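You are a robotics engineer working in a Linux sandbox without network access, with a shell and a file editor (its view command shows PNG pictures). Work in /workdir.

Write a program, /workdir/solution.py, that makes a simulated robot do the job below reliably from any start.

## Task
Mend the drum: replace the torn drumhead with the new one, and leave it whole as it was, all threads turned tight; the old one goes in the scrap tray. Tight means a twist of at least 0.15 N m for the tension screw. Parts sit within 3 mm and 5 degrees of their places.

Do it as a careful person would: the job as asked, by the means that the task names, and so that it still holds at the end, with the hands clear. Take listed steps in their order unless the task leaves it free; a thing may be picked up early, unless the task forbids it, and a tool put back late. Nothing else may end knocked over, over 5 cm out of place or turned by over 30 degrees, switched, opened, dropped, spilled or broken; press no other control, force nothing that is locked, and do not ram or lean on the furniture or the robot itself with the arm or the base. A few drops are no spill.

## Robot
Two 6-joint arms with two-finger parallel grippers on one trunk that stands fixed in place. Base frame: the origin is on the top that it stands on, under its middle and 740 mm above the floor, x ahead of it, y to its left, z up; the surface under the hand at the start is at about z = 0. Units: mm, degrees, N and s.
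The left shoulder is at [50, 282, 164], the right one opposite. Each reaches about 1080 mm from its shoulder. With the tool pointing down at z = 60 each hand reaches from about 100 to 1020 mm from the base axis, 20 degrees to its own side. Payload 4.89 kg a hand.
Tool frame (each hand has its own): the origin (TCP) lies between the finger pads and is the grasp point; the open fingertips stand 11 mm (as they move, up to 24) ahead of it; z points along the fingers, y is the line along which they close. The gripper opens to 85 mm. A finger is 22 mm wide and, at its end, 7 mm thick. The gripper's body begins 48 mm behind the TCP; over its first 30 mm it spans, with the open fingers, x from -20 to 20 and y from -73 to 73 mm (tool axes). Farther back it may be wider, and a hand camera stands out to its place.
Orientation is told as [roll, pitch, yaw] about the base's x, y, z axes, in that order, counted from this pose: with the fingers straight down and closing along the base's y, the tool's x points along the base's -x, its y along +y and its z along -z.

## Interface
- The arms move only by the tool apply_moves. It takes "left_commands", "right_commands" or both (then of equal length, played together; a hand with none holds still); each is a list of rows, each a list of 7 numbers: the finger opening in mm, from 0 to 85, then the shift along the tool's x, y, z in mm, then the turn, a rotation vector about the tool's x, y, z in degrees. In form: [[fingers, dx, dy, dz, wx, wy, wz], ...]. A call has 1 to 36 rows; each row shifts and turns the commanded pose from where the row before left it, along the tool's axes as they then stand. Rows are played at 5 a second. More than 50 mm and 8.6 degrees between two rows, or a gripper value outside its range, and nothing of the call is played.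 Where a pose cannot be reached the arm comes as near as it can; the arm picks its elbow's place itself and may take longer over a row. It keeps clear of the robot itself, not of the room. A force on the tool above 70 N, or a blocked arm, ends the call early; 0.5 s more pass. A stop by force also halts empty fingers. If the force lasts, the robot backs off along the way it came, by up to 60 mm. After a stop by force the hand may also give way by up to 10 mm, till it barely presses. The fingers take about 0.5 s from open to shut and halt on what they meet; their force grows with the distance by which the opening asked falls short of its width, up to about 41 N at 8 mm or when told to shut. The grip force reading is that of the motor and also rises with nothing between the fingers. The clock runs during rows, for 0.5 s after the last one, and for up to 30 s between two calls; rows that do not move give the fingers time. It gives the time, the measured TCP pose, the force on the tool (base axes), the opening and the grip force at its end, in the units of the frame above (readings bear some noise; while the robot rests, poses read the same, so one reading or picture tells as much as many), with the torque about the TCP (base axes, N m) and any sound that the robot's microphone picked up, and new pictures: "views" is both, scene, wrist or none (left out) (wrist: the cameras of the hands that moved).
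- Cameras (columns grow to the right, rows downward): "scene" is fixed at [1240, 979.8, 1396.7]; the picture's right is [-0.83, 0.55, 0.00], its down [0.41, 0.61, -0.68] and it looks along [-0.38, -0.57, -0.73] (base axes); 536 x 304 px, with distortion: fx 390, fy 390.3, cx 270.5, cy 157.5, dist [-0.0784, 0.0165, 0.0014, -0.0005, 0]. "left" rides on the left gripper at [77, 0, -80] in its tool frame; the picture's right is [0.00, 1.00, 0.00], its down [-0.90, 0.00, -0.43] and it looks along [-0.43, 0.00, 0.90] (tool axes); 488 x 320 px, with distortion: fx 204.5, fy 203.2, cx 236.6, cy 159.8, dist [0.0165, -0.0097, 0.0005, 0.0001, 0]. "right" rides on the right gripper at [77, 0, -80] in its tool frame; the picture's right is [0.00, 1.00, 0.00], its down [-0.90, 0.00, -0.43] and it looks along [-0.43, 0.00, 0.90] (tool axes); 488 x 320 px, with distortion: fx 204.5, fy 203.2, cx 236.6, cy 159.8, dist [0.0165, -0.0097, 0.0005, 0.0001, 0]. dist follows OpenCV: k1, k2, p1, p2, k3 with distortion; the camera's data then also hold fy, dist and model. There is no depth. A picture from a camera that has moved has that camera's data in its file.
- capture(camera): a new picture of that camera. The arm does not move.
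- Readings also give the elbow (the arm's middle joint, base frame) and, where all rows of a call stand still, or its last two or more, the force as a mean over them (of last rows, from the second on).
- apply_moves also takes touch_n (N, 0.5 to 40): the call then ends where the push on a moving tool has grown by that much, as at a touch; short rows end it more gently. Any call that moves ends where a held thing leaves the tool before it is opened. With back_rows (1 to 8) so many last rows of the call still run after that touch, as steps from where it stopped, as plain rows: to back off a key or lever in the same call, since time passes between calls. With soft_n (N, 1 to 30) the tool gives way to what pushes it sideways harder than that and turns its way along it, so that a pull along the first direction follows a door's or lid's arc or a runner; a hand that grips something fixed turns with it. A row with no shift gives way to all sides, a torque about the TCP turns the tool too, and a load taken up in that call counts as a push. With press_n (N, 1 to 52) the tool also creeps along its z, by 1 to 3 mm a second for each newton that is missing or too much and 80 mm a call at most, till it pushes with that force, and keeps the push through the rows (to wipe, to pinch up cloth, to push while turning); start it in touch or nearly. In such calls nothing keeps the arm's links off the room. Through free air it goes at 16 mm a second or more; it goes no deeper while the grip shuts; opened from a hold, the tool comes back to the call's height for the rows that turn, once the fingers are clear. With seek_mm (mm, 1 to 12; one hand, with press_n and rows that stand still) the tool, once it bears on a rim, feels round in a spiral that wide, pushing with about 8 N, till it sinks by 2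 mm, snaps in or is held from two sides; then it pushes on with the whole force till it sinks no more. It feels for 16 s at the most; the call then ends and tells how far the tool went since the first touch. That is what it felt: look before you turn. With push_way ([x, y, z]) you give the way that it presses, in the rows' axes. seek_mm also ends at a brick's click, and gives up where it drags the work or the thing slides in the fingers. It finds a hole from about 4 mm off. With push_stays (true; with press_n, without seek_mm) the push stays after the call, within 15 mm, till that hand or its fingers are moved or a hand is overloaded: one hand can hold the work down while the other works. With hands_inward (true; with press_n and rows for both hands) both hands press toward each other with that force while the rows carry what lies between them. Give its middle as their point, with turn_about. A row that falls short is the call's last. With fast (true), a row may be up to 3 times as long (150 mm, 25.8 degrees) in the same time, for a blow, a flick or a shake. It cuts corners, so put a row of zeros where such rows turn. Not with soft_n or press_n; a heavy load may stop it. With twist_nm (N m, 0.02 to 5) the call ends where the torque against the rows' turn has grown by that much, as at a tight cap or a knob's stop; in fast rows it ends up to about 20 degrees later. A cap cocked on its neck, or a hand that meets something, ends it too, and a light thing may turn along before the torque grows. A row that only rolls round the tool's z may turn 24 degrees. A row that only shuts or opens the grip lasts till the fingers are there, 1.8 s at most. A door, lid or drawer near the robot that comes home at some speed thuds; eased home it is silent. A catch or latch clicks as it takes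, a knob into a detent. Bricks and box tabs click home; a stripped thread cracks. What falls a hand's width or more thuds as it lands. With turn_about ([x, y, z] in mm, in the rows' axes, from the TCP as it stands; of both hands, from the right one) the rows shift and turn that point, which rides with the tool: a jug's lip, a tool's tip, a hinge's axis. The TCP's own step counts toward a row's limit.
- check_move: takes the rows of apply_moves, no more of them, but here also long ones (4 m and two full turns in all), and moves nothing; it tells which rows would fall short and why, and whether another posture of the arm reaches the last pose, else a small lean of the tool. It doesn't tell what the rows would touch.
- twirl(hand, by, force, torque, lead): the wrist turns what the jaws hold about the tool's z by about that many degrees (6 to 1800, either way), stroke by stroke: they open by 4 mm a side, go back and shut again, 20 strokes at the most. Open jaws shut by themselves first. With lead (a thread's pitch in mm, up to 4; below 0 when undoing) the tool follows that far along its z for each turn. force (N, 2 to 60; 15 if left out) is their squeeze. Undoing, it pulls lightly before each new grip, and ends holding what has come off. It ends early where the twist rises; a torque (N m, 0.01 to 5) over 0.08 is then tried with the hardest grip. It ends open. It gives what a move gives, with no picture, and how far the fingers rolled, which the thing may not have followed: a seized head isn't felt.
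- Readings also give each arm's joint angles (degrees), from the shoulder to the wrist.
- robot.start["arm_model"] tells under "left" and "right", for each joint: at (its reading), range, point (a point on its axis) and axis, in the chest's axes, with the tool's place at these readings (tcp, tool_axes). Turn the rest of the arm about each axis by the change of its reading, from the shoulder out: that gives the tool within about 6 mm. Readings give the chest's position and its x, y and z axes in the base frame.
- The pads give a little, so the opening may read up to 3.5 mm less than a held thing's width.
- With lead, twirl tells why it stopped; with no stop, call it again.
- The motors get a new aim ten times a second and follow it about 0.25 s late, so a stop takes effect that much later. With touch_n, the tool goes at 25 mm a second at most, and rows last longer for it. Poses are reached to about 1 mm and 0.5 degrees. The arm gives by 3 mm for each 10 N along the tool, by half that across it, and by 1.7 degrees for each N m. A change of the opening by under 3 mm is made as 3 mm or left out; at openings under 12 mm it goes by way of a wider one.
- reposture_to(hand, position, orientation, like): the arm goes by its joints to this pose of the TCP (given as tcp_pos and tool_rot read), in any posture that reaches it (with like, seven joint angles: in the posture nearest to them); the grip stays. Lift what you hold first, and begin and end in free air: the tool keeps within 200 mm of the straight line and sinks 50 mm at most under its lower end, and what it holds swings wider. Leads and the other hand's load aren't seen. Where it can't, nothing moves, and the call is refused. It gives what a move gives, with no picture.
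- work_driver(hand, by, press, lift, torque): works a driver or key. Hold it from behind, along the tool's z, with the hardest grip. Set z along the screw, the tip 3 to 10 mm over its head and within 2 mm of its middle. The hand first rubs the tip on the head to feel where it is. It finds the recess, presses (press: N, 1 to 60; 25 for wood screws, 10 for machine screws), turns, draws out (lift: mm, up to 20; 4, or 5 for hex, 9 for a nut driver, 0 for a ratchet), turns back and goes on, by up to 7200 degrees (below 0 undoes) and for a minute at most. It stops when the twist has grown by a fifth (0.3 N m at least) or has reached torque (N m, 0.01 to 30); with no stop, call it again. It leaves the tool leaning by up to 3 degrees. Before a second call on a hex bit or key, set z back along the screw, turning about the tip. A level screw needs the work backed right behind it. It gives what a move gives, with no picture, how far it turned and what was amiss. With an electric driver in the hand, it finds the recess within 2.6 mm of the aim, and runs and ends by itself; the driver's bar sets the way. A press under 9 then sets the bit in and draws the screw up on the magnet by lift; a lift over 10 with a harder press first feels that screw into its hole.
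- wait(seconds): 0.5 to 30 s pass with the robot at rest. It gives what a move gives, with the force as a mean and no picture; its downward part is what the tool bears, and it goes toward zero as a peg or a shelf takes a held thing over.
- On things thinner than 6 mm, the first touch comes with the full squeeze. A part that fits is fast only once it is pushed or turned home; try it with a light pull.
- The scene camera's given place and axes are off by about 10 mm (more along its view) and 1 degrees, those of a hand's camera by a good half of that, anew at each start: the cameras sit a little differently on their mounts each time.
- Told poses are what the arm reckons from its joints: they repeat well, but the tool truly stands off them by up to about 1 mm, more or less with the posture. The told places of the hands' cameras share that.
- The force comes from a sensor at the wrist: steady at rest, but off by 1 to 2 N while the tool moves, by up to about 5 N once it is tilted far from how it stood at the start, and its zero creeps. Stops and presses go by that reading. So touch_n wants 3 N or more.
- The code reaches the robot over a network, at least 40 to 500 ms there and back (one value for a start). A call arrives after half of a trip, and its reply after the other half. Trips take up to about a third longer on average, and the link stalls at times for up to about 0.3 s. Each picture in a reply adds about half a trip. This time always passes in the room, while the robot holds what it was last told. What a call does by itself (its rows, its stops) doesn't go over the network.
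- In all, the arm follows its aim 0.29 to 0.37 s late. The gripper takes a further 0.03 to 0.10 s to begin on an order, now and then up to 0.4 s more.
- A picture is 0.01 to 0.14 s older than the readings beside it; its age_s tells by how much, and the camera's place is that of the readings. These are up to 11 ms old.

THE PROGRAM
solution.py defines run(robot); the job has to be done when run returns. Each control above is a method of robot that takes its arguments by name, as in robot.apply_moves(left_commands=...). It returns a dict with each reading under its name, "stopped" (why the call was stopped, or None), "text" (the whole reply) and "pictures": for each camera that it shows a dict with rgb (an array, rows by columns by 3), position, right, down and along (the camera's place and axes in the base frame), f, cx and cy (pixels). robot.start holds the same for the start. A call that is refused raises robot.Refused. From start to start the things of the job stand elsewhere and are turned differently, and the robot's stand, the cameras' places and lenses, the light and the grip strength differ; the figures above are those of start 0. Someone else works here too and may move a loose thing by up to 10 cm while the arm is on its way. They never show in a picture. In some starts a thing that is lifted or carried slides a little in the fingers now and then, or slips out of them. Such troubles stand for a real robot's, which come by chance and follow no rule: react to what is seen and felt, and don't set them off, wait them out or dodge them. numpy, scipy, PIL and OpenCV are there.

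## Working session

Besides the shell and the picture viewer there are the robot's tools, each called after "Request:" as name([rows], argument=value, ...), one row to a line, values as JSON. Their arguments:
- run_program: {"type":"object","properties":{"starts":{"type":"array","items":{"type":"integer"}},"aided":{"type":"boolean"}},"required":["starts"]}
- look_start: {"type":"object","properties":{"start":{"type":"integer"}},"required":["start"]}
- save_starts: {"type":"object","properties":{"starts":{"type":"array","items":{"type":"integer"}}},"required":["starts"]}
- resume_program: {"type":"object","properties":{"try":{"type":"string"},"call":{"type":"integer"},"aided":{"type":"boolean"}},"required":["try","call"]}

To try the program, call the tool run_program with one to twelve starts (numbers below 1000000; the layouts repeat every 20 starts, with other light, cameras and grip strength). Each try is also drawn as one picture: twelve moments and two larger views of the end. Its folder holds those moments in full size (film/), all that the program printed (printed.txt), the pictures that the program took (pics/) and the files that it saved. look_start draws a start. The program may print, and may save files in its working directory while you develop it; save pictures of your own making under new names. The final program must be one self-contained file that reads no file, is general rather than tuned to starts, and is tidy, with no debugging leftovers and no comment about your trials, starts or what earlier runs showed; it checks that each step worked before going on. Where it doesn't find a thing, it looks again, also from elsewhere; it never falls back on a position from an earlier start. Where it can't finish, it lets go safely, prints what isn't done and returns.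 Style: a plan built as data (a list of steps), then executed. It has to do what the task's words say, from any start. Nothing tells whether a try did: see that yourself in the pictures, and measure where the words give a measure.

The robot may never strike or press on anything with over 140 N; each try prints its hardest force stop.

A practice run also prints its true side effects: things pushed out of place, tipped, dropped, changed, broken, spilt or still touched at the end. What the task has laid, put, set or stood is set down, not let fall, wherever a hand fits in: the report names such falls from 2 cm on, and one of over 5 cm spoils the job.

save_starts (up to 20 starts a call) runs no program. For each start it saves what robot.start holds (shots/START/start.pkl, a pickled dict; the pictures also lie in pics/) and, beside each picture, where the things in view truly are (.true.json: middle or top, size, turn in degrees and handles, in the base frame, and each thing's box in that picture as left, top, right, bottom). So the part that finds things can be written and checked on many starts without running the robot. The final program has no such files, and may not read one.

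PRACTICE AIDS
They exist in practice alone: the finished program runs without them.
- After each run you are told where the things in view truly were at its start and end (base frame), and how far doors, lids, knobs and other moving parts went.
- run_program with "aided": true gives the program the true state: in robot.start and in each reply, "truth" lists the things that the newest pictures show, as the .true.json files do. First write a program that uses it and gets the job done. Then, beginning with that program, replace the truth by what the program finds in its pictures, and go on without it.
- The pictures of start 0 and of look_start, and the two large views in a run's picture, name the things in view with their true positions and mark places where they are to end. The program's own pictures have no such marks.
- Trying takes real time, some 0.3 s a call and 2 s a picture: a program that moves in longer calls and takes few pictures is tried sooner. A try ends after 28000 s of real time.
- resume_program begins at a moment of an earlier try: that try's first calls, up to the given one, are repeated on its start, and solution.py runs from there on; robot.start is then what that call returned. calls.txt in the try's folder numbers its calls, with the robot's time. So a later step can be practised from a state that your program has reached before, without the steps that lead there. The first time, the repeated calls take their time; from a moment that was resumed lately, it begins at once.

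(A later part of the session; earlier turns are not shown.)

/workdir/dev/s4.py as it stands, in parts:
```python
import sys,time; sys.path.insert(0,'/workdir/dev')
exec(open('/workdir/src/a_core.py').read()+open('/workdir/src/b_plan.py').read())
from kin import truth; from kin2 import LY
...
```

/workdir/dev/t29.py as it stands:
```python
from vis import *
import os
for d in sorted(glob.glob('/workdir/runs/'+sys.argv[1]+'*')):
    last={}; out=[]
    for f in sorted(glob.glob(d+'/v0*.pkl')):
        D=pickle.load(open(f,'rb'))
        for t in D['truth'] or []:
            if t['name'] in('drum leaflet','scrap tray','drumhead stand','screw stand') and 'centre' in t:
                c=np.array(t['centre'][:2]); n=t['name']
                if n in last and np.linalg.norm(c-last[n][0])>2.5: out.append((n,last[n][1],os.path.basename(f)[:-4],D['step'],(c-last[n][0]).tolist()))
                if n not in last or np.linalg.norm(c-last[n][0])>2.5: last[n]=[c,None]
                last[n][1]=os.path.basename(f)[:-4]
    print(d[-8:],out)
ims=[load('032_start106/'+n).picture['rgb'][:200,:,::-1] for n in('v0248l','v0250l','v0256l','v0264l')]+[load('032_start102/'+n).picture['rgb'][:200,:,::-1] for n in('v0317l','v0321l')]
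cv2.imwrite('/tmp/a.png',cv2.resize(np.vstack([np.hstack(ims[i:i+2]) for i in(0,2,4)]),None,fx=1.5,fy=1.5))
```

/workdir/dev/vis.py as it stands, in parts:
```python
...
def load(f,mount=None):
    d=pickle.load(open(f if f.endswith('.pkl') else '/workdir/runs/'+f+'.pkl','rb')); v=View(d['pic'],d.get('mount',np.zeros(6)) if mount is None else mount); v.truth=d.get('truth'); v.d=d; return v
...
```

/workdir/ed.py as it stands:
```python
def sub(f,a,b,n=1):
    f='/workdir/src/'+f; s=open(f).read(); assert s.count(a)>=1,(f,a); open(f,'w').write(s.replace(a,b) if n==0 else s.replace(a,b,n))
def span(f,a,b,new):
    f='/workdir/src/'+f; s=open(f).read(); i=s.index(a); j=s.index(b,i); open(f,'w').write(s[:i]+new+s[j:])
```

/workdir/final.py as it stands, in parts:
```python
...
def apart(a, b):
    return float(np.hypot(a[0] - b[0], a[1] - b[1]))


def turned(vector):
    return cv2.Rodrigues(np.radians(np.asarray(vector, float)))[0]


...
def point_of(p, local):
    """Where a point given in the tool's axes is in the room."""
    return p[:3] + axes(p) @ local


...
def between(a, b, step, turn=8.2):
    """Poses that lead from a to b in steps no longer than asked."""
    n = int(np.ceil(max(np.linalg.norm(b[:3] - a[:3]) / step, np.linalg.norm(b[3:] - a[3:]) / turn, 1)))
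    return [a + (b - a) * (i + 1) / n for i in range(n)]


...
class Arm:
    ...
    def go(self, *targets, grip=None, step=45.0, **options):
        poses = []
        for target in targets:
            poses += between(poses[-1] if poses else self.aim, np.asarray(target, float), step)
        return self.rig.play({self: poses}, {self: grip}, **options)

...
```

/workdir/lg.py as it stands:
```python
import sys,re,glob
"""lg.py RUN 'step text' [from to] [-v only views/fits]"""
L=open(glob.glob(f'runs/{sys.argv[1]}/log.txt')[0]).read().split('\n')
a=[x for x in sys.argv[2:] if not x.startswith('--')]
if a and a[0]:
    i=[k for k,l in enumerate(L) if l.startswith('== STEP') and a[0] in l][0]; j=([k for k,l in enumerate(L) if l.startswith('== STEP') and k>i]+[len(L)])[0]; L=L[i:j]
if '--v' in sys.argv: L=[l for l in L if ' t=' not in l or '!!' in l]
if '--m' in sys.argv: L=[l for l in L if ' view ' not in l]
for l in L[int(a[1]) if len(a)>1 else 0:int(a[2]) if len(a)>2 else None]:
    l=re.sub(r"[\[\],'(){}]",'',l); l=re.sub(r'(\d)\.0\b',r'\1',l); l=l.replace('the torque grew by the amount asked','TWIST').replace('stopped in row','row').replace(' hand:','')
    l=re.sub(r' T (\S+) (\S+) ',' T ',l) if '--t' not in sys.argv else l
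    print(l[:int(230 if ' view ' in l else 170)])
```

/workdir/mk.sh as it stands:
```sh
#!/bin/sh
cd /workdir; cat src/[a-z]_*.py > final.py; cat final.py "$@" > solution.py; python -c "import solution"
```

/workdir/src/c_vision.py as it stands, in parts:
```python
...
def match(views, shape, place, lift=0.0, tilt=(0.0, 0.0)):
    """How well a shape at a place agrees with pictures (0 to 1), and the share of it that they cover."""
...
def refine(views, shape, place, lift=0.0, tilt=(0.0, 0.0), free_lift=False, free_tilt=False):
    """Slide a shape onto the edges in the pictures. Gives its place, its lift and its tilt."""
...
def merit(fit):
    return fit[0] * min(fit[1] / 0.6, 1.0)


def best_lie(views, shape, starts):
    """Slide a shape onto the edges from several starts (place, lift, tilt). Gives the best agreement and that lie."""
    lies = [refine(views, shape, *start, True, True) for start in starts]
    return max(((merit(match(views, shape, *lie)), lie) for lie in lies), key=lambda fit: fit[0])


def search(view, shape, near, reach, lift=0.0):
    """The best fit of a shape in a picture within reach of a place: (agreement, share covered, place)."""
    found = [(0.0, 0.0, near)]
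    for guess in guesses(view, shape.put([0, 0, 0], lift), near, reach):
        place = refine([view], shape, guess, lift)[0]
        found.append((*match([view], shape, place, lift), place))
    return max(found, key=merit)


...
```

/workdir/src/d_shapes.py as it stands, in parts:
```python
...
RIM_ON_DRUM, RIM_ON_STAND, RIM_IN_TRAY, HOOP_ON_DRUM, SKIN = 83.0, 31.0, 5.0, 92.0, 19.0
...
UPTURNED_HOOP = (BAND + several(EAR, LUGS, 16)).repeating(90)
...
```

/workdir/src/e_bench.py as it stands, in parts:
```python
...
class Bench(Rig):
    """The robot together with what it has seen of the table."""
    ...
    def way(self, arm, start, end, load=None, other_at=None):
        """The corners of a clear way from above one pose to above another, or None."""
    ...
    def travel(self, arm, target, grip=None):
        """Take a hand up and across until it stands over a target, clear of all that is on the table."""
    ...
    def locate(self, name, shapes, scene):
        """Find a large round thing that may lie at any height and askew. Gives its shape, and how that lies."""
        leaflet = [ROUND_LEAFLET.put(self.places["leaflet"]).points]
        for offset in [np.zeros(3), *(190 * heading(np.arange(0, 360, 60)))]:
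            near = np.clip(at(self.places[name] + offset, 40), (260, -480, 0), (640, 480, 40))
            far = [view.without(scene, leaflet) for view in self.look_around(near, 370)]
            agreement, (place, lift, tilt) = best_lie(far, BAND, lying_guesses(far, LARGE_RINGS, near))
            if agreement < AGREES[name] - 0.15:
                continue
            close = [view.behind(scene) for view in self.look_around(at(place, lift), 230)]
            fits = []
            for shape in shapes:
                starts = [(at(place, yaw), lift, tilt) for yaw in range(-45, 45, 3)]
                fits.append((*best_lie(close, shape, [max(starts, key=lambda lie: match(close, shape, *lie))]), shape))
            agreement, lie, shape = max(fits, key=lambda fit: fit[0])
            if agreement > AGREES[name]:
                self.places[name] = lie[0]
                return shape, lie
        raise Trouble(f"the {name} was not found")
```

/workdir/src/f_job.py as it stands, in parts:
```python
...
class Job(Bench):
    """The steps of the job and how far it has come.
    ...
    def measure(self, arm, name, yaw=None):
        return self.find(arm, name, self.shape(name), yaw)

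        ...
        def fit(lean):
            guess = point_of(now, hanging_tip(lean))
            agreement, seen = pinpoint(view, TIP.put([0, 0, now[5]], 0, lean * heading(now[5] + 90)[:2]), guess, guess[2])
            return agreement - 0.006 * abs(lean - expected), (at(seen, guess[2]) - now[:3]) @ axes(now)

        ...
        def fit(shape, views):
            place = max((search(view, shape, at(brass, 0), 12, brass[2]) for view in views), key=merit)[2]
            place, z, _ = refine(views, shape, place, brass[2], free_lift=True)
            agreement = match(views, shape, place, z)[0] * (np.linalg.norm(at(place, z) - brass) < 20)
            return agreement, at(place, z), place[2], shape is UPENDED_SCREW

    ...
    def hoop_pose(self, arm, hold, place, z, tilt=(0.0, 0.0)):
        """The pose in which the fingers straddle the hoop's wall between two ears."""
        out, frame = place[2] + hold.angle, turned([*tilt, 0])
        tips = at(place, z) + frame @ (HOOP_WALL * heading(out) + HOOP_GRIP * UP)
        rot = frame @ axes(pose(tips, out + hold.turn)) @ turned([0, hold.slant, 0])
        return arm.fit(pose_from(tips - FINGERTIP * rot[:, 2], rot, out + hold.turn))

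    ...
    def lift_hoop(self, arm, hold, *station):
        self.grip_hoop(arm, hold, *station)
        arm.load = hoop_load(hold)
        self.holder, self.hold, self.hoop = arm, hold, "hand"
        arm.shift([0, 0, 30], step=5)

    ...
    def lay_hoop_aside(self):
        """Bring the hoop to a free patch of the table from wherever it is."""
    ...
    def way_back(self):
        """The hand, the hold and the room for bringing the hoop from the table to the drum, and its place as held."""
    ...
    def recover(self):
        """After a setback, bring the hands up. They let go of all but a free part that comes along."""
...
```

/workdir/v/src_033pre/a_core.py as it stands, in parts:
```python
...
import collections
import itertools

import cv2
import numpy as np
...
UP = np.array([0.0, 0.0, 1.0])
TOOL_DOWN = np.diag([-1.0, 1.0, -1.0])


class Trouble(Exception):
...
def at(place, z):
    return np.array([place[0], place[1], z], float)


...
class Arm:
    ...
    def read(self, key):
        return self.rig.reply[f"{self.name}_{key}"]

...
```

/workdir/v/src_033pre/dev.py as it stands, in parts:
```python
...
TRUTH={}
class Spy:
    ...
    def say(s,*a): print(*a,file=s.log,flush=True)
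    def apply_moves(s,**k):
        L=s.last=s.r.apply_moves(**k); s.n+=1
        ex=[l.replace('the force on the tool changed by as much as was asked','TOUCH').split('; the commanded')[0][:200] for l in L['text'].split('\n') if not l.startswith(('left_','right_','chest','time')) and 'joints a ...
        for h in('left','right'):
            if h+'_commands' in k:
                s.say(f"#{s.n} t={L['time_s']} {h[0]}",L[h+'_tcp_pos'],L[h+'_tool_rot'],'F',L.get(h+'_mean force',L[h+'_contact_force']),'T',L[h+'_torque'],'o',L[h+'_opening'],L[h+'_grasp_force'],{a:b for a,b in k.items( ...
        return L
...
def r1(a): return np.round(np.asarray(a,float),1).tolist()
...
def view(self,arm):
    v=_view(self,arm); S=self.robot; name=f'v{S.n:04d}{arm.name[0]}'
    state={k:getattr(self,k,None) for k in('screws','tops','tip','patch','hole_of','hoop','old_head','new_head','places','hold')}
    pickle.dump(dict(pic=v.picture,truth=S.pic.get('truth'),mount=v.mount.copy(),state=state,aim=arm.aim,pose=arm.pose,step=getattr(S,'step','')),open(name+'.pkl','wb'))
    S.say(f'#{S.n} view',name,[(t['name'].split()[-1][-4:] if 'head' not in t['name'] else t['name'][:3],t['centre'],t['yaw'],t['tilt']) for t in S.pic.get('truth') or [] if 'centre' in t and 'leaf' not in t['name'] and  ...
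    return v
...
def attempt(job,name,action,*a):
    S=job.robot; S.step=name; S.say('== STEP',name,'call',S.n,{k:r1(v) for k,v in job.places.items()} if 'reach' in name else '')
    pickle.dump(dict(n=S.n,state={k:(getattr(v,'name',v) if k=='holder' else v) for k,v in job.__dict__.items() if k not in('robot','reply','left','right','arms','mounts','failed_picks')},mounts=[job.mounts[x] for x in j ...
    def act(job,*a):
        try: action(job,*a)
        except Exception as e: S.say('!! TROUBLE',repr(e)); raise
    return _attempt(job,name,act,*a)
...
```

```bash
cd /workdir; cat > /tmp/e3.py <<'E'
import sys; sys.path.insert(0,'/workdir')
from ed import *
sub('e_bench.py','''            fits = []
            for shape in shapes:
                starts = [(at(place, yaw), lift, tilt) for yaw in range(-45, 45, 3)]
                fits.append((*best_lie(close, shape, [max(starts, key=lambda lie: match(close, shape, *lie))]), shape))
            agreement, lie, shape = max(fits, key=lambda fit: fit[0])
''','''            starts = [(place, lift, tilt)] + [(place, lift + more, (0, 0)) for more in (0, -7, -14, 7)]
            agreement, lie, shape = max(((*best_lie(close, shape, starts), shape) for shape in shapes), key=first)
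''')
span('c_vision.py','def best_lie(','def search(','''def best_lie(views, shape, starts):
    """Turn and slide a shape onto the edges from several starts (place, lift, tilt): (agreement, best of them)."""
    fits = []
    for place, lift, tilt in starts:
        places = [at(place, yaw) for yaw in np.arange(0, max(shape.period, 1), 3)]
        place = max(places, key=lambda place: match(views, shape, place, lift, tilt))
        lie = refine(views, shape, place, lift, tilt, True, True)
        fits.append((merit(match(views, shape, *lie)), lie))
    return max(fits, key=first)


''')
sub('a_core.py','''TOOL_DOWN = np.diag([-1.0, 1.0, -1.0])
''','''TOOL_DOWN = np.diag([-1.0, 1.0, -1.0])
first = operator.itemgetter(0)
''')
sub('a_core.py','import itertools\n','import itertools\nimport operator\n')
for f in ('c_vision.py','f_job.py'):
    s=open('src/'+f).read()
    import re
    s=re.sub(r'key=lambda (\w+): \1\[0\]\)','key=first)',s); open('src/'+f,'w').write(s)
E
python /tmp/e3.py; grep -n "\bfirst\b" src/[a-z]_*.py
```

```text
src/a_core.py:17:first = operator.itemgetter(0)
src/b_plan.py:129:    for first, last in itertools.product(range(len(lines)), repeat=2):
src/b_plan.py:131:            along = np.round(first + np.r_[0, 0, shares, 1, 1] * (last - first)).astype(int)
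src/b_plan.py:134:            merit = least[a, b] - effort[a, b] - 0.1 * abs(last - first) - 3 * (lines[first] > 150)
src/b_plan.py:135:            options.append((merit, least[a, b], lines[first], lines[last], slants[a], slants[b]))
src/b_plan.py:136:    _, least, first, last, *chosen = max(options)
src/b_plan.py:139:    return first, last, dict(zip(arms, chosen))
src/c_vision.py:264:    return max(fits, key=first)
src/c_vision.py:279:    return max(((np.prod(match([view], shape, place, lift)), place) for place in places), key=first)
src/d_shapes.py:56:    """The place of the leaflet that stands between the arms: first lines that may be its foot, then its sides."""
src/d_shapes.py:95:    """Where two pictures or more show brass on the table or on a round floor (place, radius, height), best first."""
src/e_bench.py:145:            agreement, lie, shape = max(((*best_lie(close, shape, starts), shape) for shape in shapes), key=first)
src/f_job.py:287:            tip = max((fit(expected + more) for more in (0, -8, 8, -16, 16)), key=first)[1]
src/f_job.py:373:                    best = max(best, self.inspect_screw(views, brass), key=first)
src/f_job.py:392:        return max(fit(LYING_SCREW, close), fit(UPENDED_SCREW, close), key=first)
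src/f_job.py:646:        return min(seen, key=first)[1:]
src/f_job.py:795:            first, last, slants = plan_clasp(self.arms, self.places, source, target, slants, tray[2] + 45)
src/f_job.py:797:            self.lift_head(source, first, slants)
src/f_job.py:799:            self.carry(at(source, CARRY_HEIGHT), at(target, CARRY_HEIGHT), last - first)
src/f_job.py:817:        first, last, slants = plan_clasp(self.arms, self.places, source, target, slants)
src/f_job.py:819:        self.lift_head(source, first, slants)
src/f_job.py:821:        self.carry(at(source, CARRY_HEIGHT), at(target, CARRY_HEIGHT), last - first)
```

```bash
cd /workdir; sed -i 's/^first = operator/BY_SCORE = operator/; s/key=first)/key=BY_SCORE)/' src/[a-z]_*.py
cat >> src/dev.py <<'E'
_locate=Bench.locate
def centre_of(lie): return at(lie[0],lie[1])+turned([*lie[2],0])@[0,0,10.5]
def true_hoop(): return [(t['centre'],t['yaw'],t['tilt']) for t in TRUTH.get('drum hoop',[])]
def locate(self,name,shapes,scene):
    sh,lie=_locate(self,name,shapes,scene); SPY.say('   LOCATED',name,'upturned' if sh is UPTURNED_HOOP else '',r1(centre_of(lie)),'yaw',round(lie[0][2]),'tilt',r1(lie[2]),round(np.hypot(*lie[2])),'TRUE',true_hoop()); return sh,lie
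Bench.locate=locate
_bl=best_lie
def best_lie(views,shape,starts):
    r=_bl(views,shape,starts); SPY.say('   lie',len(shape.points),round(r[0],2),r1(centre_of(r[1])),r1(r[1][2])); return r
_lh=Job.lift_hoop
def lh(self,arm,hold,*st):
    SPY.say('   HOLD',arm.name,tuple(hold),'pose',r1(self.hoop_pose(arm,hold,*st)),'patch',r1(self.patch)); return _lh(self,arm,hold,*st)
Job.lift_hoop=lh
E
cat > v/exp_hoop.py <<'E'

def drop_hoop(job,n):
    P=job.places; S=job.robot
    rng=np.random.default_rng(int(abs(P['drum'][0]*1000))%100000+7*n)
    job.lay_hoop_aside()
    arm,hold,_,P['hoop']=job.way_back()
    job.measure(arm,'drum'); job.measure(arm,'hoop'); job.patch=P['hoop']
    job.lift_hoop(arm,hold,job.patch,0.0)
    over=job.hoop_pose(arm,hold,P['drum'],HOOP_ON_DRUM); under=job.hoop_pose(arm,hold,job.patch,0.0)
    outbound=rng.random()<.5
    if outbound: job.travel(arm,over); way=job.way(arm,arm.aim,under,arm.load)
    else: way=job.way(arm,arm.aim,over,arm.load); arm.go(way[0])
    poses=[p for a,b in zip(way,way[1:]) for p in between(a,b,45.0)]
    far=rng.uniform(10,170) if rng.random()<.75 else rng.uniform(0,apart(job.patch,P['drum']))
    mid=arm.load.mean(0); i=int(np.argmin([abs(apart(point_of(p,mid),P['drum'])-far) for p in poses]))
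    rows=arm.rows(poses[:i+3],0)
    for r in rows[i:]: r[0]=14.0
    job.reply=S.apply_moves(**{arm.name+'_commands':rows})
    arm.grip,arm.least_opening,arm.load=14.0,0.0,None
    S.say('!! dropped','out' if outbound else 'back',round(apart(point_of(poses[i],mid),P['drum'])),r1(point_of(poses[i],mid)))
    job.recover()
def again(job): job.lay_hoop_aside()
PLAN=PLAN[:7]
ATTEMPTS=2
for n in range(5): PLAN+=[(f'drop {n}',drop_hoop,n),(f'recover {n}',again)]
E
./mk.sh src/dev.py v/exp_hoop.py
```

```text
(no output)
```

Request:
run_program(starts=[120,122,126,129], aided=true)

```text
start 120: the program ran to its end; ended at 636 s after 246 calls; force stops 0; side effects: none; picture: runs/033_start120/film.png
truly, at the start (base frame, mm): small drum middle [576.0, -76.0, 50.0], turned 91.0 degrees; new drumhead middle [446.0, -312.0, 40.0], turned 84.0 degrees; drum hoop middle [576.0, -76.0, 102.0], turned 91.0 degrees; tension screw middle [506.0, -9.0, 94.0], turned 91.0 degrees; tension screw middle [509.0, -145.0, 94.0], turned 91.0 degrees; tension screw middle [645.0, -142.0, 94.0], turned 91.0 degrees; tension screw middle [642.0, -6.0, 94.0], turned 91.0 degrees; torn drumhead middle [576.0, -76.0, 92.0], turned 91.0 degrees; scrap tray top [468.0, 286.0, 5.0], turned 83.0 degrees; drumhead stand middle [446.0, -312.0, 24.0], turned 84.0 degrees; scrap tray middle [468.0, 286.0, 14.0], turned 83.0 degrees; screw stand middle [466.0, 64.0, 23.0], turned 81.0 degrees
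truly, at the end (base frame, mm): small drum middle [576.0, -75.0, 50.0], turned 91.0 degrees; new drumhead middle [446.0, -312.0, 40.0], turned 84.0 degrees; drum hoop middle [229.0, 269.0, 10.0], turned 46.0 degrees; tension screw middle [443.0, 68.0, 41.0], turned -55.0 degrees; tension screw middle [538.0, 53.0, 41.0], turned -52.0 degrees; tension screw middle [395.0, 76.0, 41.0], turned -54.0 degrees; tension screw middle [490.0, 61.0, 41.0], turned -62.0 degrees; torn drumhead middle [576.0, -75.0, 92.0], turned 91.0 degrees; scrap tray top [468.0, 286.0, 5.0], turned 83.0 degrees; scrap tray middle [468.0, 286.0, 14.0], turned 83.0 degrees; drum leaflet middle [200.0, -75.0, 133.0], turned 90.0 degrees; screw stand middle [467.0, 64.0, 23.0], turned 81.0 degrees; drumhead stand middle [446.0, -312.0, 24.0], turned 84.0 degrees
Traceback (most recent call last):
  File "solution.py", line 1937, in run
    try: _run(SPY)
         ~~~~^^^^^
  File "solution.py", line 1861, in run
    if not attempt(job, *step):
           ~~~~~~~^^^^^^^^^^^^
  File "solution.py", line 1932, in attempt
    return _attempt(job,name,act,*a)
  File "solution.py", line 1851, in attempt
    action(job, *arguments)
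    ~~~~~~^^^^^^^^^^^^^^^^^
  File "solution.py", line 1930, in act
    try: action(job,*a)
         ~~~~~~^^^^^^^^
  File "solution.py", line 1598, in lay_hoop_aside
    moves[self.hoop]()
    ~~~~~~~~~~~~~~~~^^
  File "solution.py", line 1612, in set_hoop_down
    self.measure(arm, "hoop")
    ~~~~~~~~~~~~^^^^^^^^^^^^^
  File "solution.py", line 1045, in measure
    return self.find(arm, name, self.shape(name), yaw)
           ~~~~~~~~~^^^^^^^^^^^^^^^^^^^^^^^^^^^^^^^^^^
  File "solution.py", line 912, in find
    view = self.look(arm, at(known, top), height, yaw + 70 * (misses // 2))
  File "solution.py", line 900, in look
    return self.view(arm)
           ~~~~~~~~~^^^^^
  File "solution.py", line 1894, in view
    pickle.dump(dict(pic=v.picture,truth=S.pic.get('truth'),mount=v.mount.copy(),state=state,aim=arm.aim,pose=arm.pose,step=getattr(S,'step','')),open(name+'.pkl','wb'))
    ~~~~~~~~~~~^^^^^^^^^^^^^^^^^^^^^^^^^^^^^^^^^^^^^^^^^^^^^^^^^^^^^^^^^^^^^^^^^^^^^^^^^^^^^^^^^^^^^^^^^^^^^^^^^^^^^^^^^^^^^^^^^^^^^^^^^^^^^^^^^^^^^^^^^^^^^^^^^^^^^^^^^^
_pickle.PicklingError: Can't pickle <class '<run_path>.Hold'>: import of module '<run_path>' failed
time 635.0 calls 246 cpu 39

start 122: the program ran to its end; ended at 589 s after 258 calls; force stops 0; side effects: none; picture: runs/033_start122/film.png
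truly, at the start (base frame, mm): small drum middle [589.0, -124.0, 50.0], turned 89.0 degrees; new drumhead middle [412.0, -318.0, 40.0], turned 88.0 degrees; drum hoop middle [589.0, -124.0, 102.0], turned 89.0 degrees; tension screw middle [522.0, -56.0, 94.0], turned 89.0 degrees; tension screw middle [520.0, -191.0, 94.0], turned 89.0 degrees; tension screw middle [656.0, -193.0, 94.0], turned 89.0 degrees; tension screw middle [658.0, -57.0, 94.0], turned 89.0 degrees; torn drumhead middle [589.0, -124.0, 92.0], turned 89.0 degrees; scrap tray top [475.0, 269.0, 5.0], turned 90.0 degrees; drumhead stand middle [412.0, -318.0, 24.0], turned 88.0 degrees; scrap tray middle [475.0, 269.0, 14.0], turned 90.0 degrees; screw stand middle [466.0, 78.0, 23.0], turned 114.0 degrees; drum leaflet middle [200.0, -75.0, 133.0], turned 90.0 degrees
truly, at the end (base frame, mm): small drum middle [586.0, -113.0, 50.0], turned 93.0 degrees; new drumhead middle [412.0, -318.0, 40.0], turned 88.0 degrees; drum hoop middle [245.0, 269.0, 10.0], turned 93.0 degrees; tension screw middle [444.0, 69.0, 41.0], turned -21.0 degrees; tension screw middle [532.0, 108.0, 41.0], turned -12.0 degrees; tension screw middle [401.0, 49.0, 41.0], turned -21.0 degrees; tension screw middle [487.0, 88.0, 43.0], turned -25.0 degrees; torn drumhead middle [587.0, -113.0, 92.0], turned 93.0 degrees; scrap tray top [475.0, 269.0, 5.0], turned 90.0 degrees; scrap tray middle [475.0, 269.0, 14.0], turned 90.0 degrees; screw stand middle [466.0, 78.0, 23.0], turned 114.0 degrees; drumhead stand middle [412.0, -318.0, 24.0], turned 88.0 degrees; drum leaflet middle [200.0, -75.0, 133.0], turned 90.0 degrees
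Traceback (most recent call last):
  File "solution.py", line 1937, in run
    try: _run(SPY)
         ~~~~^^^^^
  File "solution.py", line 1861, in run
    if not attempt(job, *step):
           ~~~~~~~^^^^^^^^^^^^
  File "solution.py", line 1932, in attempt
    return _attempt(job,name,act,*a)
  File "solution.py", line 1851, in attempt
    action(job, *arguments)
    ~~~~~~^^^^^^^^^^^^^^^^^
  File "solution.py", line 1930, in act
    try: action(job,*a)
         ~~~~~~^^^^^^^^
  File "solution.py", line 1598, in lay_hoop_aside
    moves[self.hoop]()
    ~~~~~~~~~~~~~~~~^^
  File "solution.py", line 1612, in set_hoop_down
    self.measure(arm, "hoop")
    ~~~~~~~~~~~~^^^^^^^^^^^^^
  File "solution.py", line 1045, in measure
    return self.find(arm, name, self.shape(name), yaw)
           ~~~~~~~~~^^^^^^^^^^^^^^^^^^^^^^^^^^^^^^^^^^
  File "solution.py", line 912, in find
    view = self.look(arm, at(known, top), height, yaw + 70 * (misses // 2))
  File "solution.py", line 900, in look
    return self.view(arm)
           ~~~~~~~~~^^^^^
  File "solution.py", line 1894, in view
    pickle.dump(dict(pic=v.picture,truth=S.pic.get('truth'),mount=v.mount.copy(),state=state,aim=arm.aim,pose=arm.pose,step=getattr(S,'step','')),open(name+'.pkl','wb'))
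    ~~~~~~~~~~~^^^^^^^^^^^^^^^^^^^^^^^^^^^^^^^^^^^^^^^^^^^^^^^^^^^^^^^^^^^^^^^^^^^^^^^^^^^^^^^^^^^^^^^^^^^^^^^^^^^^^^^^^^^^^^^^^^^^^^^^^^^^^^^^^^^^^^^^^^^^^^^^^^^^^^^^^^
_pickle.PicklingError: Can't pickle <class '<run_path>.Hold'>: import of module '<run_path>' failed
time 589.3 calls 258 cpu 37

start 126: the program ran to its end; ended at 561 s after 250 calls; force stops 0; side effects: none; picture: runs/033_start126/film.png
truly, at the start (base frame, mm): small drum middle [504.0, -89.0, 50.0], turned 58.0 degrees; new drumhead middle [433.0, -343.0, 40.0], turned 79.0 degrees; drum hoop middle [504.0, -89.0, 102.0], turned 58.0 degrees; tension screw middle [483.0, 5.0, 94.0], turned 58.0 degrees; tension screw middle [410.0, -110.0, 94.0], turned 58.0 degrees; tension screw middle [525.0, -183.0, 94.0], turned 58.0 degrees; tension screw middle [598.0, -68.0, 94.0], turned 58.0 degrees; torn drumhead middle [504.0, -89.0, 92.0], turned 58.0 degrees; scrap tray top [470.0, 249.0, 5.0], turned 90.0 degrees; scrap tray middle [470.0, 249.0, 14.0], turned 90.0 degrees; screw stand middle [507.0, 86.0, 23.0], turned 102.0 degrees; drumhead stand middle [433.0, -343.0, 24.0], turned 79.0 degrees
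truly, at the end (base frame, mm): small drum middle [502.0, -90.0, 50.0], turned 59.0 degrees; new drumhead middle [433.0, -343.0, 40.0], turned 79.0 degrees; drum hoop middle [245.0, 269.0, 10.0], turned 58.0 degrees; tension screw middle [531.0, 90.0, 41.0], turned -70.0 degrees; tension screw middle [484.0, 80.0, 41.0], turned -125.0 degrees; tension screw middle [579.0, 99.0, 43.0], turned -60.0 degrees; tension screw middle [437.0, 71.0, 41.0], turned -69.0 degrees; torn drumhead middle [502.0, -91.0, 92.0], turned 59.0 degrees; scrap tray top [470.0, 249.0, 5.0], turned 90.0 degrees; scrap tray middle [470.0, 249.0, 14.0], turned 90.0 degrees; drum leaflet middle [200.0, -60.0, 133.0], turned 89.0 degrees; screw stand middle [508.0, 85.0, 23.0], turned 102.0 degrees; drumhead stand middle [433.0, -343.0, 24.0], turned 79.0 degrees
Traceback (most recent call last):
  File "solution.py", line 1937, in run
    try: _run(SPY)
         ~~~~^^^^^
  File "solution.py", line 1861, in run
    if not attempt(job, *step):
           ~~~~~~~^^^^^^^^^^^^
  File "solution.py", line 1932, in attempt
    return _attempt(job,name,act,*a)
  File "solution.py", line 1851, in attempt
    action(job, *arguments)
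    ~~~~~~^^^^^^^^^^^^^^^^^
  File "solution.py", line 1930, in act
    try: action(job,*a)
         ~~~~~~^^^^^^^^
  File "solution.py", line 1598, in lay_hoop_aside
    moves[self.hoop]()
    ~~~~~~~~~~~~~~~~^^
  File "solution.py", line 1612, in set_hoop_down
    self.measure(arm, "hoop")
    ~~~~~~~~~~~~^^^^^^^^^^^^^
  File "solution.py", line 1045, in measure
    return self.find(arm, name, self.shape(name), yaw)
           ~~~~~~~~~^^^^^^^^^^^^^^^^^^^^^^^^^^^^^^^^^^
  File "solution.py", line 912, in find
    view = self.look(arm, at(known, top), height, yaw + 70 * (misses // 2))
  File "solution.py", line 900, in look
    return self.view(arm)
           ~~~~~~~~~^^^^^
  File "solution.py", line 1894, in view
    pickle.dump(dict(pic=v.picture,truth=S.pic.get('truth'),mount=v.mount.copy(),state=state,aim=arm.aim,pose=arm.pose,step=getattr(S,'step','')),open(name+'.pkl','wb'))
    ~~~~~~~~~~~^^^^^^^^^^^^^^^^^^^^^^^^^^^^^^^^^^^^^^^^^^^^^^^^^^^^^^^^^^^^^^^^^^^^^^^^^^^^^^^^^^^^^^^^^^^^^^^^^^^^^^^^^^^^^^^^^^^^^^^^^^^^^^^^^^^^^^^^^^^^^^^^^^^^^^^^^^
_pickle.PicklingError: Can't pickle <class '<run_path>.Hold'>: import of module '<run_path>' failed
time 560.9 calls 250 cpu 34

start 129: the program ran to its end; ended at 600 s after 241 calls; force stops 0; side effects: none; picture: runs/033_start129/film.png
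truly, at the start (base frame, mm): small drum middle [574.0, 29.0, 50.0], turned 76.0 degrees; new drumhead middle [445.0, -214.0, 40.0], turned 68.0 degrees; drum hoop middle [574.0, 29.0, 102.0], turned 76.0 degrees; tension screw middle [525.0, 112.0, 94.0], turned 76.0 degrees; tension screw middle [492.0, -20.0, 94.0], turned 76.0 degrees; tension screw middle [623.0, -54.0, 94.0], turned 76.0 degrees; tension screw middle [657.0, 78.0, 94.0], turned 76.0 degrees; torn drumhead middle [574.0, 29.0, 92.0], turned 76.0 degrees; scrap tray top [450.0, 371.0, 5.0], turned 107.0 degrees; scrap tray middle [450.0, 371.0, 14.0], turned 107.0 degrees; drumhead stand middle [445.0, -214.0, 24.0], turned 68.0 degrees; screw stand middle [476.0, 188.0, 23.0], turned 92.0 degrees
truly, at the end (base frame, mm): small drum middle [574.0, 28.0, 50.0], turned 77.0 degrees; new drumhead middle [445.0, -214.0, 40.0], turned 68.0 degrees; drum hoop middle [291.0, -420.0, 10.0], turned 76.0 degrees; tension screw middle [499.0, 187.0, 41.0], turned -74.0 degrees; tension screw middle [452.0, 185.0, 41.0], turned -57.0 degrees; tension screw middle [547.0, 189.0, 41.0], turned -111.0 degrees; tension screw middle [404.0, 183.0, 41.0], turned -74.0 degrees; torn drumhead middle [574.0, 28.0, 92.0], turned 76.0 degrees; scrap tray top [450.0, 371.0, 5.0], turned 107.0 degrees; drumhead stand middle [445.0, -214.0, 24.0], turned 68.0 degrees; drum leaflet middle [197.0, -29.0, 133.0], turned 89.0 degrees; scrap tray middle [450.0, 371.0, 14.0], turned 107.0 degrees; screw stand middle [476.0, 186.0, 23.0], turned 92.0 degrees
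Traceback (most recent call last):
  File "solution.py", line 1937, in run
    try: _run(SPY)
         ~~~~^^^^^
  File "solution.py", line 1861, in run
    if not attempt(job, *step):
           ~~~~~~~^^^^^^^^^^^^
  File "solution.py", line 1932, in attempt
    return _attempt(job,name,act,*a)
  File "solution.py", line 1851, in attempt
    action(job, *arguments)
    ~~~~~~^^^^^^^^^^^^^^^^^
  File "solution.py", line 1930, in act
    try: action(job,*a)
         ~~~~~~^^^^^^^^
  File "solution.py", line 1598, in lay_hoop_aside
    moves[self.hoop]()
    ~~~~~~~~~~~~~~~~^^
  File "solution.py", line 1612, in set_hoop_down
    self.measure(arm, "hoop")
    ~~~~~~~~~~~~^^^^^^^^^^^^^
  File "solution.py", line 1045, in measure
    return self.find(arm, name, self.shape(name), yaw)
           ~~~~~~~~~^^^^^^^^^^^^^^^^^^^^^^^^^^^^^^^^^^
  File "solution.py", line 912, in find
    view = self.look(arm, at(known, top), height, yaw + 70 * (misses // 2))
  File "solution.py", line 900, in look
    return self.view(arm)
           ~~~~~~~~~^^^^^
  File "solution.py", line 1894, in view
    pickle.dump(dict(pic=v.picture,truth=S.pic.get('truth'),mount=v.mount.copy(),state=state,aim=arm.aim,pose=arm.pose,step=getattr(S,'step','')),open(name+'.pkl','wb'))
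    ~~~~~~~~~~~^^^^^^^^^^^^^^^^^^^^^^^^^^^^^^^^^^^^^^^^^^^^^^^^^^^^^^^^^^^^^^^^^^^^^^^^^^^^^^^^^^^^^^^^^^^^^^^^^^^^^^^^^^^^^^^^^^^^^^^^^^^^^^^^^^^^^^^^^^^^^^^^^^^^^^^^^^
_pickle.PicklingError: Can't pickle <class '<run_path>.Hold'>: import of module '<run_path>' failed
time 600.3 calls 241 cpu 66
```

```bash
cd /workdir; sed -i "s/'new_head','places','hold')}/'new_head','places')}/; s/'mounts','failed_picks')/'mounts','failed_picks','hold')/" src/dev.py; ./mk.sh src/dev.py v/exp_hoop.py; cd dev; python t29.py 033 2>&1 | tail; cd ..; python lg.py 033_start122 'lay the hoop' | cut -c1-200 | tail -16
```

```text
Traceback (most recent call last):
  File "/workdir/dev/t29.py", line 6, in <module>
    D=pickle.load(open(f,'rb'))
EOFError: Ran out of input
    self.measurearm "hoop"
    ~~~~~~~~~~~~^^^^^^^^^^^^^
  File "solution.py" line 1045 in measure
    return self.findarm name self.shapename yaw
           ~~~~~~~~~^^^^^^^^^^^^^^^^^^^^^^^^^^^^^^^^^^
  File "solution.py" line 912 in find
    view = self.lookarm atknown top height yaw + 70 * misses // 2
  File "solution.py" line 900 in look
    return self.viewarm
           ~~~~~~~~~^^^^^
  File "solution.py" line 1894 in view
    pickle.dumpdictpic=v.picturetruth=S.pic.gettruthmount=v.mount.copystate=stateaim=arm.aimpose=arm.posestep=getattrSstepopenname+.pklwb
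    ~~~~~~~~~~~^^^^^^^^^^^^^^^^^^^^^^^^^^^^^^^^^^^^^^^^^^^^^^^^^^^^^^^^^^^^^^^^^^^^^^^^^^^^^^^^^^^^^^^^^^^^^^^^^^^^^^^^^^^^^^^^^^^^^^^^^^^^^^^^^^^^^^^^^^^^^^^^^^^^^^^^^^
_pickle.PicklingError: Cant pickle <class <run_path>.Hold>: import of module <run_path> failed
```

```bash
cd /workdir; find runs/033* -name '*.pkl' -size 0 -delete; find runs/033* -name 'v*.pkl' -size -100k -delete; cd dev; python t29.py 033 2>&1 | tail; cd ..;  python lg.py 033_start122 'lay the hoop' | cut -c1-200 | head -20
```

```text
Traceback (most recent call last):
  File "/workdir/dev/t29.py", line 6, in <module>
    D=pickle.load(open(f,'rb'))
EOFError: Ran out of input
== STEP lay the hoop aside call 243 
#244 t=551 l 252.5 254.4 259.1 0.1 -0.2 -66.7 F 0.4 -0.3 -0.9 T 0.03 o 38.4 0 
#245 view v0245l drum 586 -113 50 93 0 new 412 -318 40 88 0 hoop 585 -112 102 93 0 crew 444 69 41 -21 0 crew 532 108 41 -12 0 crew 401 49 41 -21 2 crew 487 88 43 -25 0 tor 587 -113 92 93 0 tray 475 26
#246 t=554.5 l 599.1 -141.1 284.4 0 0.1 -66.7 F -0.2 0.7 -0.8 T 0.03 o 38.4 0.1 
#247 view v0247l drum 586 -113 50 93 0 new 412 -318 40 88 0 hoop 585 -112 102 93 0 crew 444 69 41 -21 0 crew 532 108 41 -12 0 crew 401 49 41 -21 2 crew 487 88 43 -25 0 tor 587 -113 92 93 0 tand 466 78
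   fit 150 0.7 1 585.4 -111.8 -42.2 was 586.5 -111.5 -42.1
   HOLD left 45 90 0 pose 667.3 -107.7 127.5 0 -0 92.8 patch 245 270 -42.1
#248 t=560 l 668.1 -107.8 230.4 0.1 0.1 92.7 F -0.2 0.1 -0.8 T 0.02 o 25.5 0 
#249 t=563.8 l 666.8 -108.2 152.7 0.1 0.1 92.6 F -0.2 0.8 -0.4 T 0.04 o 25.5 0.2 touch_n: 5
#250 t=565.5 l 667.6 -107.8 127.2 0.1 0.1 92.6 F 0.3 0.4 -0.4 T 0.03 o 25.5 0 touch_n: 5
#251 t=566.9 l 667.6 -107.8 127.4 0.1 0.1 93.1 F 0.18 0.36 0.12 T 0.05 o 4.8 36 
#252 t=568.8 l 668 -108.1 157.5 -0.1 0.1 93.1 F 0.9 0.4 -3.3 T 0 o 4.8 35.5 
#253 t=573 l 327.8 274.4 228.2 -0.1 0.1 93.1 F 0.5 -0.5 -3 T 0.03 o 4.8 35.7 
#254 t=581.4 l 327.6 273.5 59.1 -0.1 0.1 93.1 F 0 0.5 -3.1 T 0.05 o 4.8 35.9 touch_n: 5
#255 t=585.9 l 327.1 273.3 35.7 0 0.1 93.1 F 0 0.6 -1.2 T 0.04 o 4.8 35.7 touch_n: 5 row 20 left TOUCH
#256 t=587.2 l 327.1 273.3 35.4 0.1 0.1 93.1 F 0.14 0.79 -0.3 T 0.03 o 24.8 0.1 
#257 t=589.3 l 244.1 295.7 230.1 -0.1 0.2 93.1 F 0.9 0.2 -0.4 T 0.02 o 24.8 0.1 
!! TROUBLE PicklingError"Cant pickle <class <run_path>.Hold>: import of module <run_path> failed"
!! CRASH Traceback most recent call last:
  File "solution.py" line 1937 in run
```

Request:
run_program(starts=[120,122,126,129], aided=true)

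```text
start 120: the program ran to its end; ended at 1388 s after 480 calls; force stops 0; side effects: none; picture: runs/034_start120/film.png
truly, at the start (base frame, mm): small drum middle [576.0, -76.0, 50.0], turned 91.0 degrees; new drumhead middle [446.0, -312.0, 40.0], turned 84.0 degrees; drum hoop middle [576.0, -76.0, 102.0], turned 91.0 degrees; tension screw middle [506.0, -9.0, 94.0], turned 91.0 degrees; tension screw middle [509.0, -145.0, 94.0], turned 91.0 degrees; tension screw middle [645.0, -142.0, 94.0], turned 91.0 degrees; tension screw middle [642.0, -6.0, 94.0], turned 91.0 degrees; torn drumhead middle [576.0, -76.0, 92.0], turned 91.0 degrees; scrap tray top [468.0, 286.0, 5.0], turned 83.0 degrees; drumhead stand middle [446.0, -312.0, 24.0], turned 84.0 degrees; scrap tray middle [468.0, 286.0, 14.0], turned 83.0 degrees; screw stand middle [466.0, 64.0, 23.0], turned 81.0 degrees
truly, at the end (base frame, mm): small drum middle [576.0, -75.0, 50.0], turned 91.0 degrees; new drumhead middle [446.0, -312.0, 40.0], turned 84.0 degrees; drum hoop middle [231.0, 271.0, 10.0], turned 138.0 degrees; tension screw middle [444.0, 69.0, 41.0], turned -67.0 degrees; tension screw middle [539.0, 52.0, 41.0], turned -52.0 degrees; tension screw middle [397.0, 77.0, 41.0], turned -63.0 degrees; tension screw middle [492.0, 61.0, 41.0], turned -63.0 degrees; torn drumhead middle [576.0, -76.0, 92.0], turned 93.0 degrees; scrap tray top [469.0, 293.0, 5.0], turned 84.0 degrees; scrap tray middle [469.0, 293.0, 14.0], turned 84.0 degrees; screw stand middle [468.0, 65.0, 23.0], turned 80.0 degrees; drum leaflet middle [216.0, -99.0, 133.0], turned 86.0 degrees; drumhead stand middle [446.0, -312.0, 24.0], turned 84.0 degrees
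The drum is mended.
time 1387.8 calls 480 cpu 214

start 122: the program ran to its end; ended at 1152 s after 475 calls; force stops 0; side effects: none; picture: runs/034_start122/film.png
truly, at the start (base frame, mm): small drum middle [589.0, -124.0, 50.0], turned 89.0 degrees; new drumhead middle [412.0, -318.0, 40.0], turned 88.0 degrees; drum hoop middle [589.0, -124.0, 102.0], turned 89.0 degrees; tension screw middle [522.0, -56.0, 94.0], turned 89.0 degrees; tension screw middle [520.0, -191.0, 94.0], turned 89.0 degrees; tension screw middle [656.0, -193.0, 94.0], turned 89.0 degrees; tension screw middle [658.0, -57.0, 94.0], turned 89.0 degrees; torn drumhead middle [589.0, -124.0, 92.0], turned 89.0 degrees; scrap tray top [475.0, 269.0, 5.0], turned 90.0 degrees; drumhead stand middle [412.0, -318.0, 24.0], turned 88.0 degrees; scrap tray middle [475.0, 269.0, 14.0], turned 90.0 degrees; screw stand middle [466.0, 78.0, 23.0], turned 114.0 degrees; drum leaflet middle [200.0, -75.0, 133.0], turned 90.0 degrees
truly, at the end (base frame, mm): small drum middle [586.0, -115.0, 50.0], turned 94.0 degrees; new drumhead middle [412.0, -318.0, 40.0], turned 88.0 degrees; drum hoop middle [249.0, 264.0, 10.0], turned 29.0 degrees; tension screw middle [443.0, 68.0, 41.0], turned -19.0 degrees; tension screw middle [531.0, 106.0, 41.0], turned -12.0 degrees; tension screw middle [399.0, 48.0, 41.0], turned -20.0 degrees; tension screw middle [487.0, 87.0, 41.0], turned -24.0 degrees; torn drumhead middle [586.0, -116.0, 92.0], turned 90.0 degrees; scrap tray top [477.0, 269.0, 5.0], turned 90.0 degrees; scrap tray middle [477.0, 269.0, 14.0], turned 90.0 degrees; screw stand middle [465.0, 77.0, 23.0], turned 114.0 degrees; drum leaflet middle [200.0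, -75.0, 133.0], turned 90.0 degrees; drumhead stand middle [412.0, -318.0, 24.0], turned 88.0 degrees
bring the drum within reach: the drum did not follow the hand
drop 4: the hoop is not between the fingers
The drum is mended.
time 1151.9 calls 475 cpu 167

start 126: the program ran to its end; ended at 726 s after 322 calls; force stops 0; side effects: none; picture: runs/034_start126/film.png
truly, at the start (base frame, mm): small drum middle [504.0, -89.0, 50.0], turned 58.0 degrees; new drumhead middle [433.0, -343.0, 40.0], turned 79.0 degrees; drum hoop middle [504.0, -89.0, 102.0], turned 58.0 degrees; tension screw middle [483.0, 5.0, 94.0], turned 58.0 degrees; tension screw middle [410.0, -110.0, 94.0], turned 58.0 degrees; tension screw middle [525.0, -183.0, 94.0], turned 58.0 degrees; tension screw middle [598.0, -68.0, 94.0], turned 58.0 degrees; torn drumhead middle [504.0, -89.0, 92.0], turned 58.0 degrees; scrap tray top [470.0, 249.0, 5.0], turned 90.0 degrees; scrap tray middle [470.0, 249.0, 14.0], turned 90.0 degrees; screw stand middle [507.0, 86.0, 23.0], turned 102.0 degrees; drumhead stand middle [433.0, -343.0, 24.0], turned 79.0 degrees
truly, at the end (base frame, mm): small drum middle [504.0, -90.0, 50.0], turned 57.0 degrees; new drumhead middle [433.0, -343.0, 40.0], turned 79.0 degrees; drum hoop middle [246.0, 269.0, 10.0], turned 19.0 degrees; tension screw middle [532.0, 90.0, 41.0], turned -70.0 degrees; tension screw middle [485.0, 80.0, 41.0], turned -121.0 degrees; tension screw middle [579.0, 100.0, 41.0], turned -63.0 degrees; tension screw middle [438.0, 70.0, 41.0], turned -69.0 degrees; torn drumhead middle [521.0, -104.0, 104.0], turned 56.0 degrees; scrap tray top [470.0, 249.0, 5.0], turned 90.0 degrees; screw stand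 middle [508.0, 85.0, 23.0], turned 102.0 degrees; drum leaflet middle [192.0, -61.0, 133.0], turned 90.0 degrees; drumhead stand middle [433.0, -343.0, 24.0], turned 79.0 degrees; scrap tray middle [470.0, 249.0, 14.0], turned 90.0 degrees
drop 1: the drum was not found
drop 1: the drum was not found
Not done: drop 1; recover 1; drop 2; recover 2; drop 3; recover 3; drop 4; recover 4
time 726.2 calls 322 cpu 64

start 129: the program ran to its end; ended at 1304 s after 517 calls; force stops 0; side effects: none; picture: runs/034_start129/film.png
truly, at the start (base frame, mm): small drum middle [574.0, 29.0, 50.0], turned 76.0 degrees; new drumhead middle [445.0, -214.0, 40.0], turned 68.0 degrees; drum hoop middle [574.0, 29.0, 102.0], turned 76.0 degrees; tension screw middle [525.0, 112.0, 94.0], turned 76.0 degrees; tension screw middle [492.0, -20.0, 94.0], turned 76.0 degrees; tension screw middle [623.0, -54.0, 94.0], turned 76.0 degrees; tension screw middle [657.0, 78.0, 94.0], turned 76.0 degrees; torn drumhead middle [574.0, 29.0, 92.0], turned 76.0 degrees; scrap tray top [450.0, 371.0, 5.0], turned 107.0 degrees; scrap tray middle [450.0, 371.0, 14.0], turned 107.0 degrees; drumhead stand middle [445.0, -214.0, 24.0], turned 68.0 degrees; screw stand middle [476.0, 188.0, 23.0], turned 92.0 degrees
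truly, at the end (base frame, mm): small drum middle [573.0, 27.0, 50.0], turned 76.0 degrees; new drumhead middle [412.0, -222.0, 40.0], turned 68.0 degrees; drum hoop middle [591.0, -434.0, 10.0], turned -87.0 degrees; tension screw middle [500.0, 187.0, 41.0], turned -75.0 degrees; tension screw middle [452.0, 186.0, 41.0], turned -60.0 degrees; tension screw middle [548.0, 189.0, 41.0], turned -112.0 degrees; tension screw middle [404.0, 184.0, 41.0], turned -74.0 degrees; torn drumhead middle [574.0, 28.0, 92.0], turned 74.0 degrees; scrap tray top [450.0, 371.0, 5.0], turned 107.0 degrees; drumhead stand middle [443.0, -215.0, 24.0], turned 68.0 degrees; scrap tray middle [450.0, 371.0, 14.0], turned 107.0 degrees; screw stand middle [476.0, 187.0, 23.0], turned 92.0 degrees
The drum is mended.
time 1303.5 calls 517 cpu 200
```

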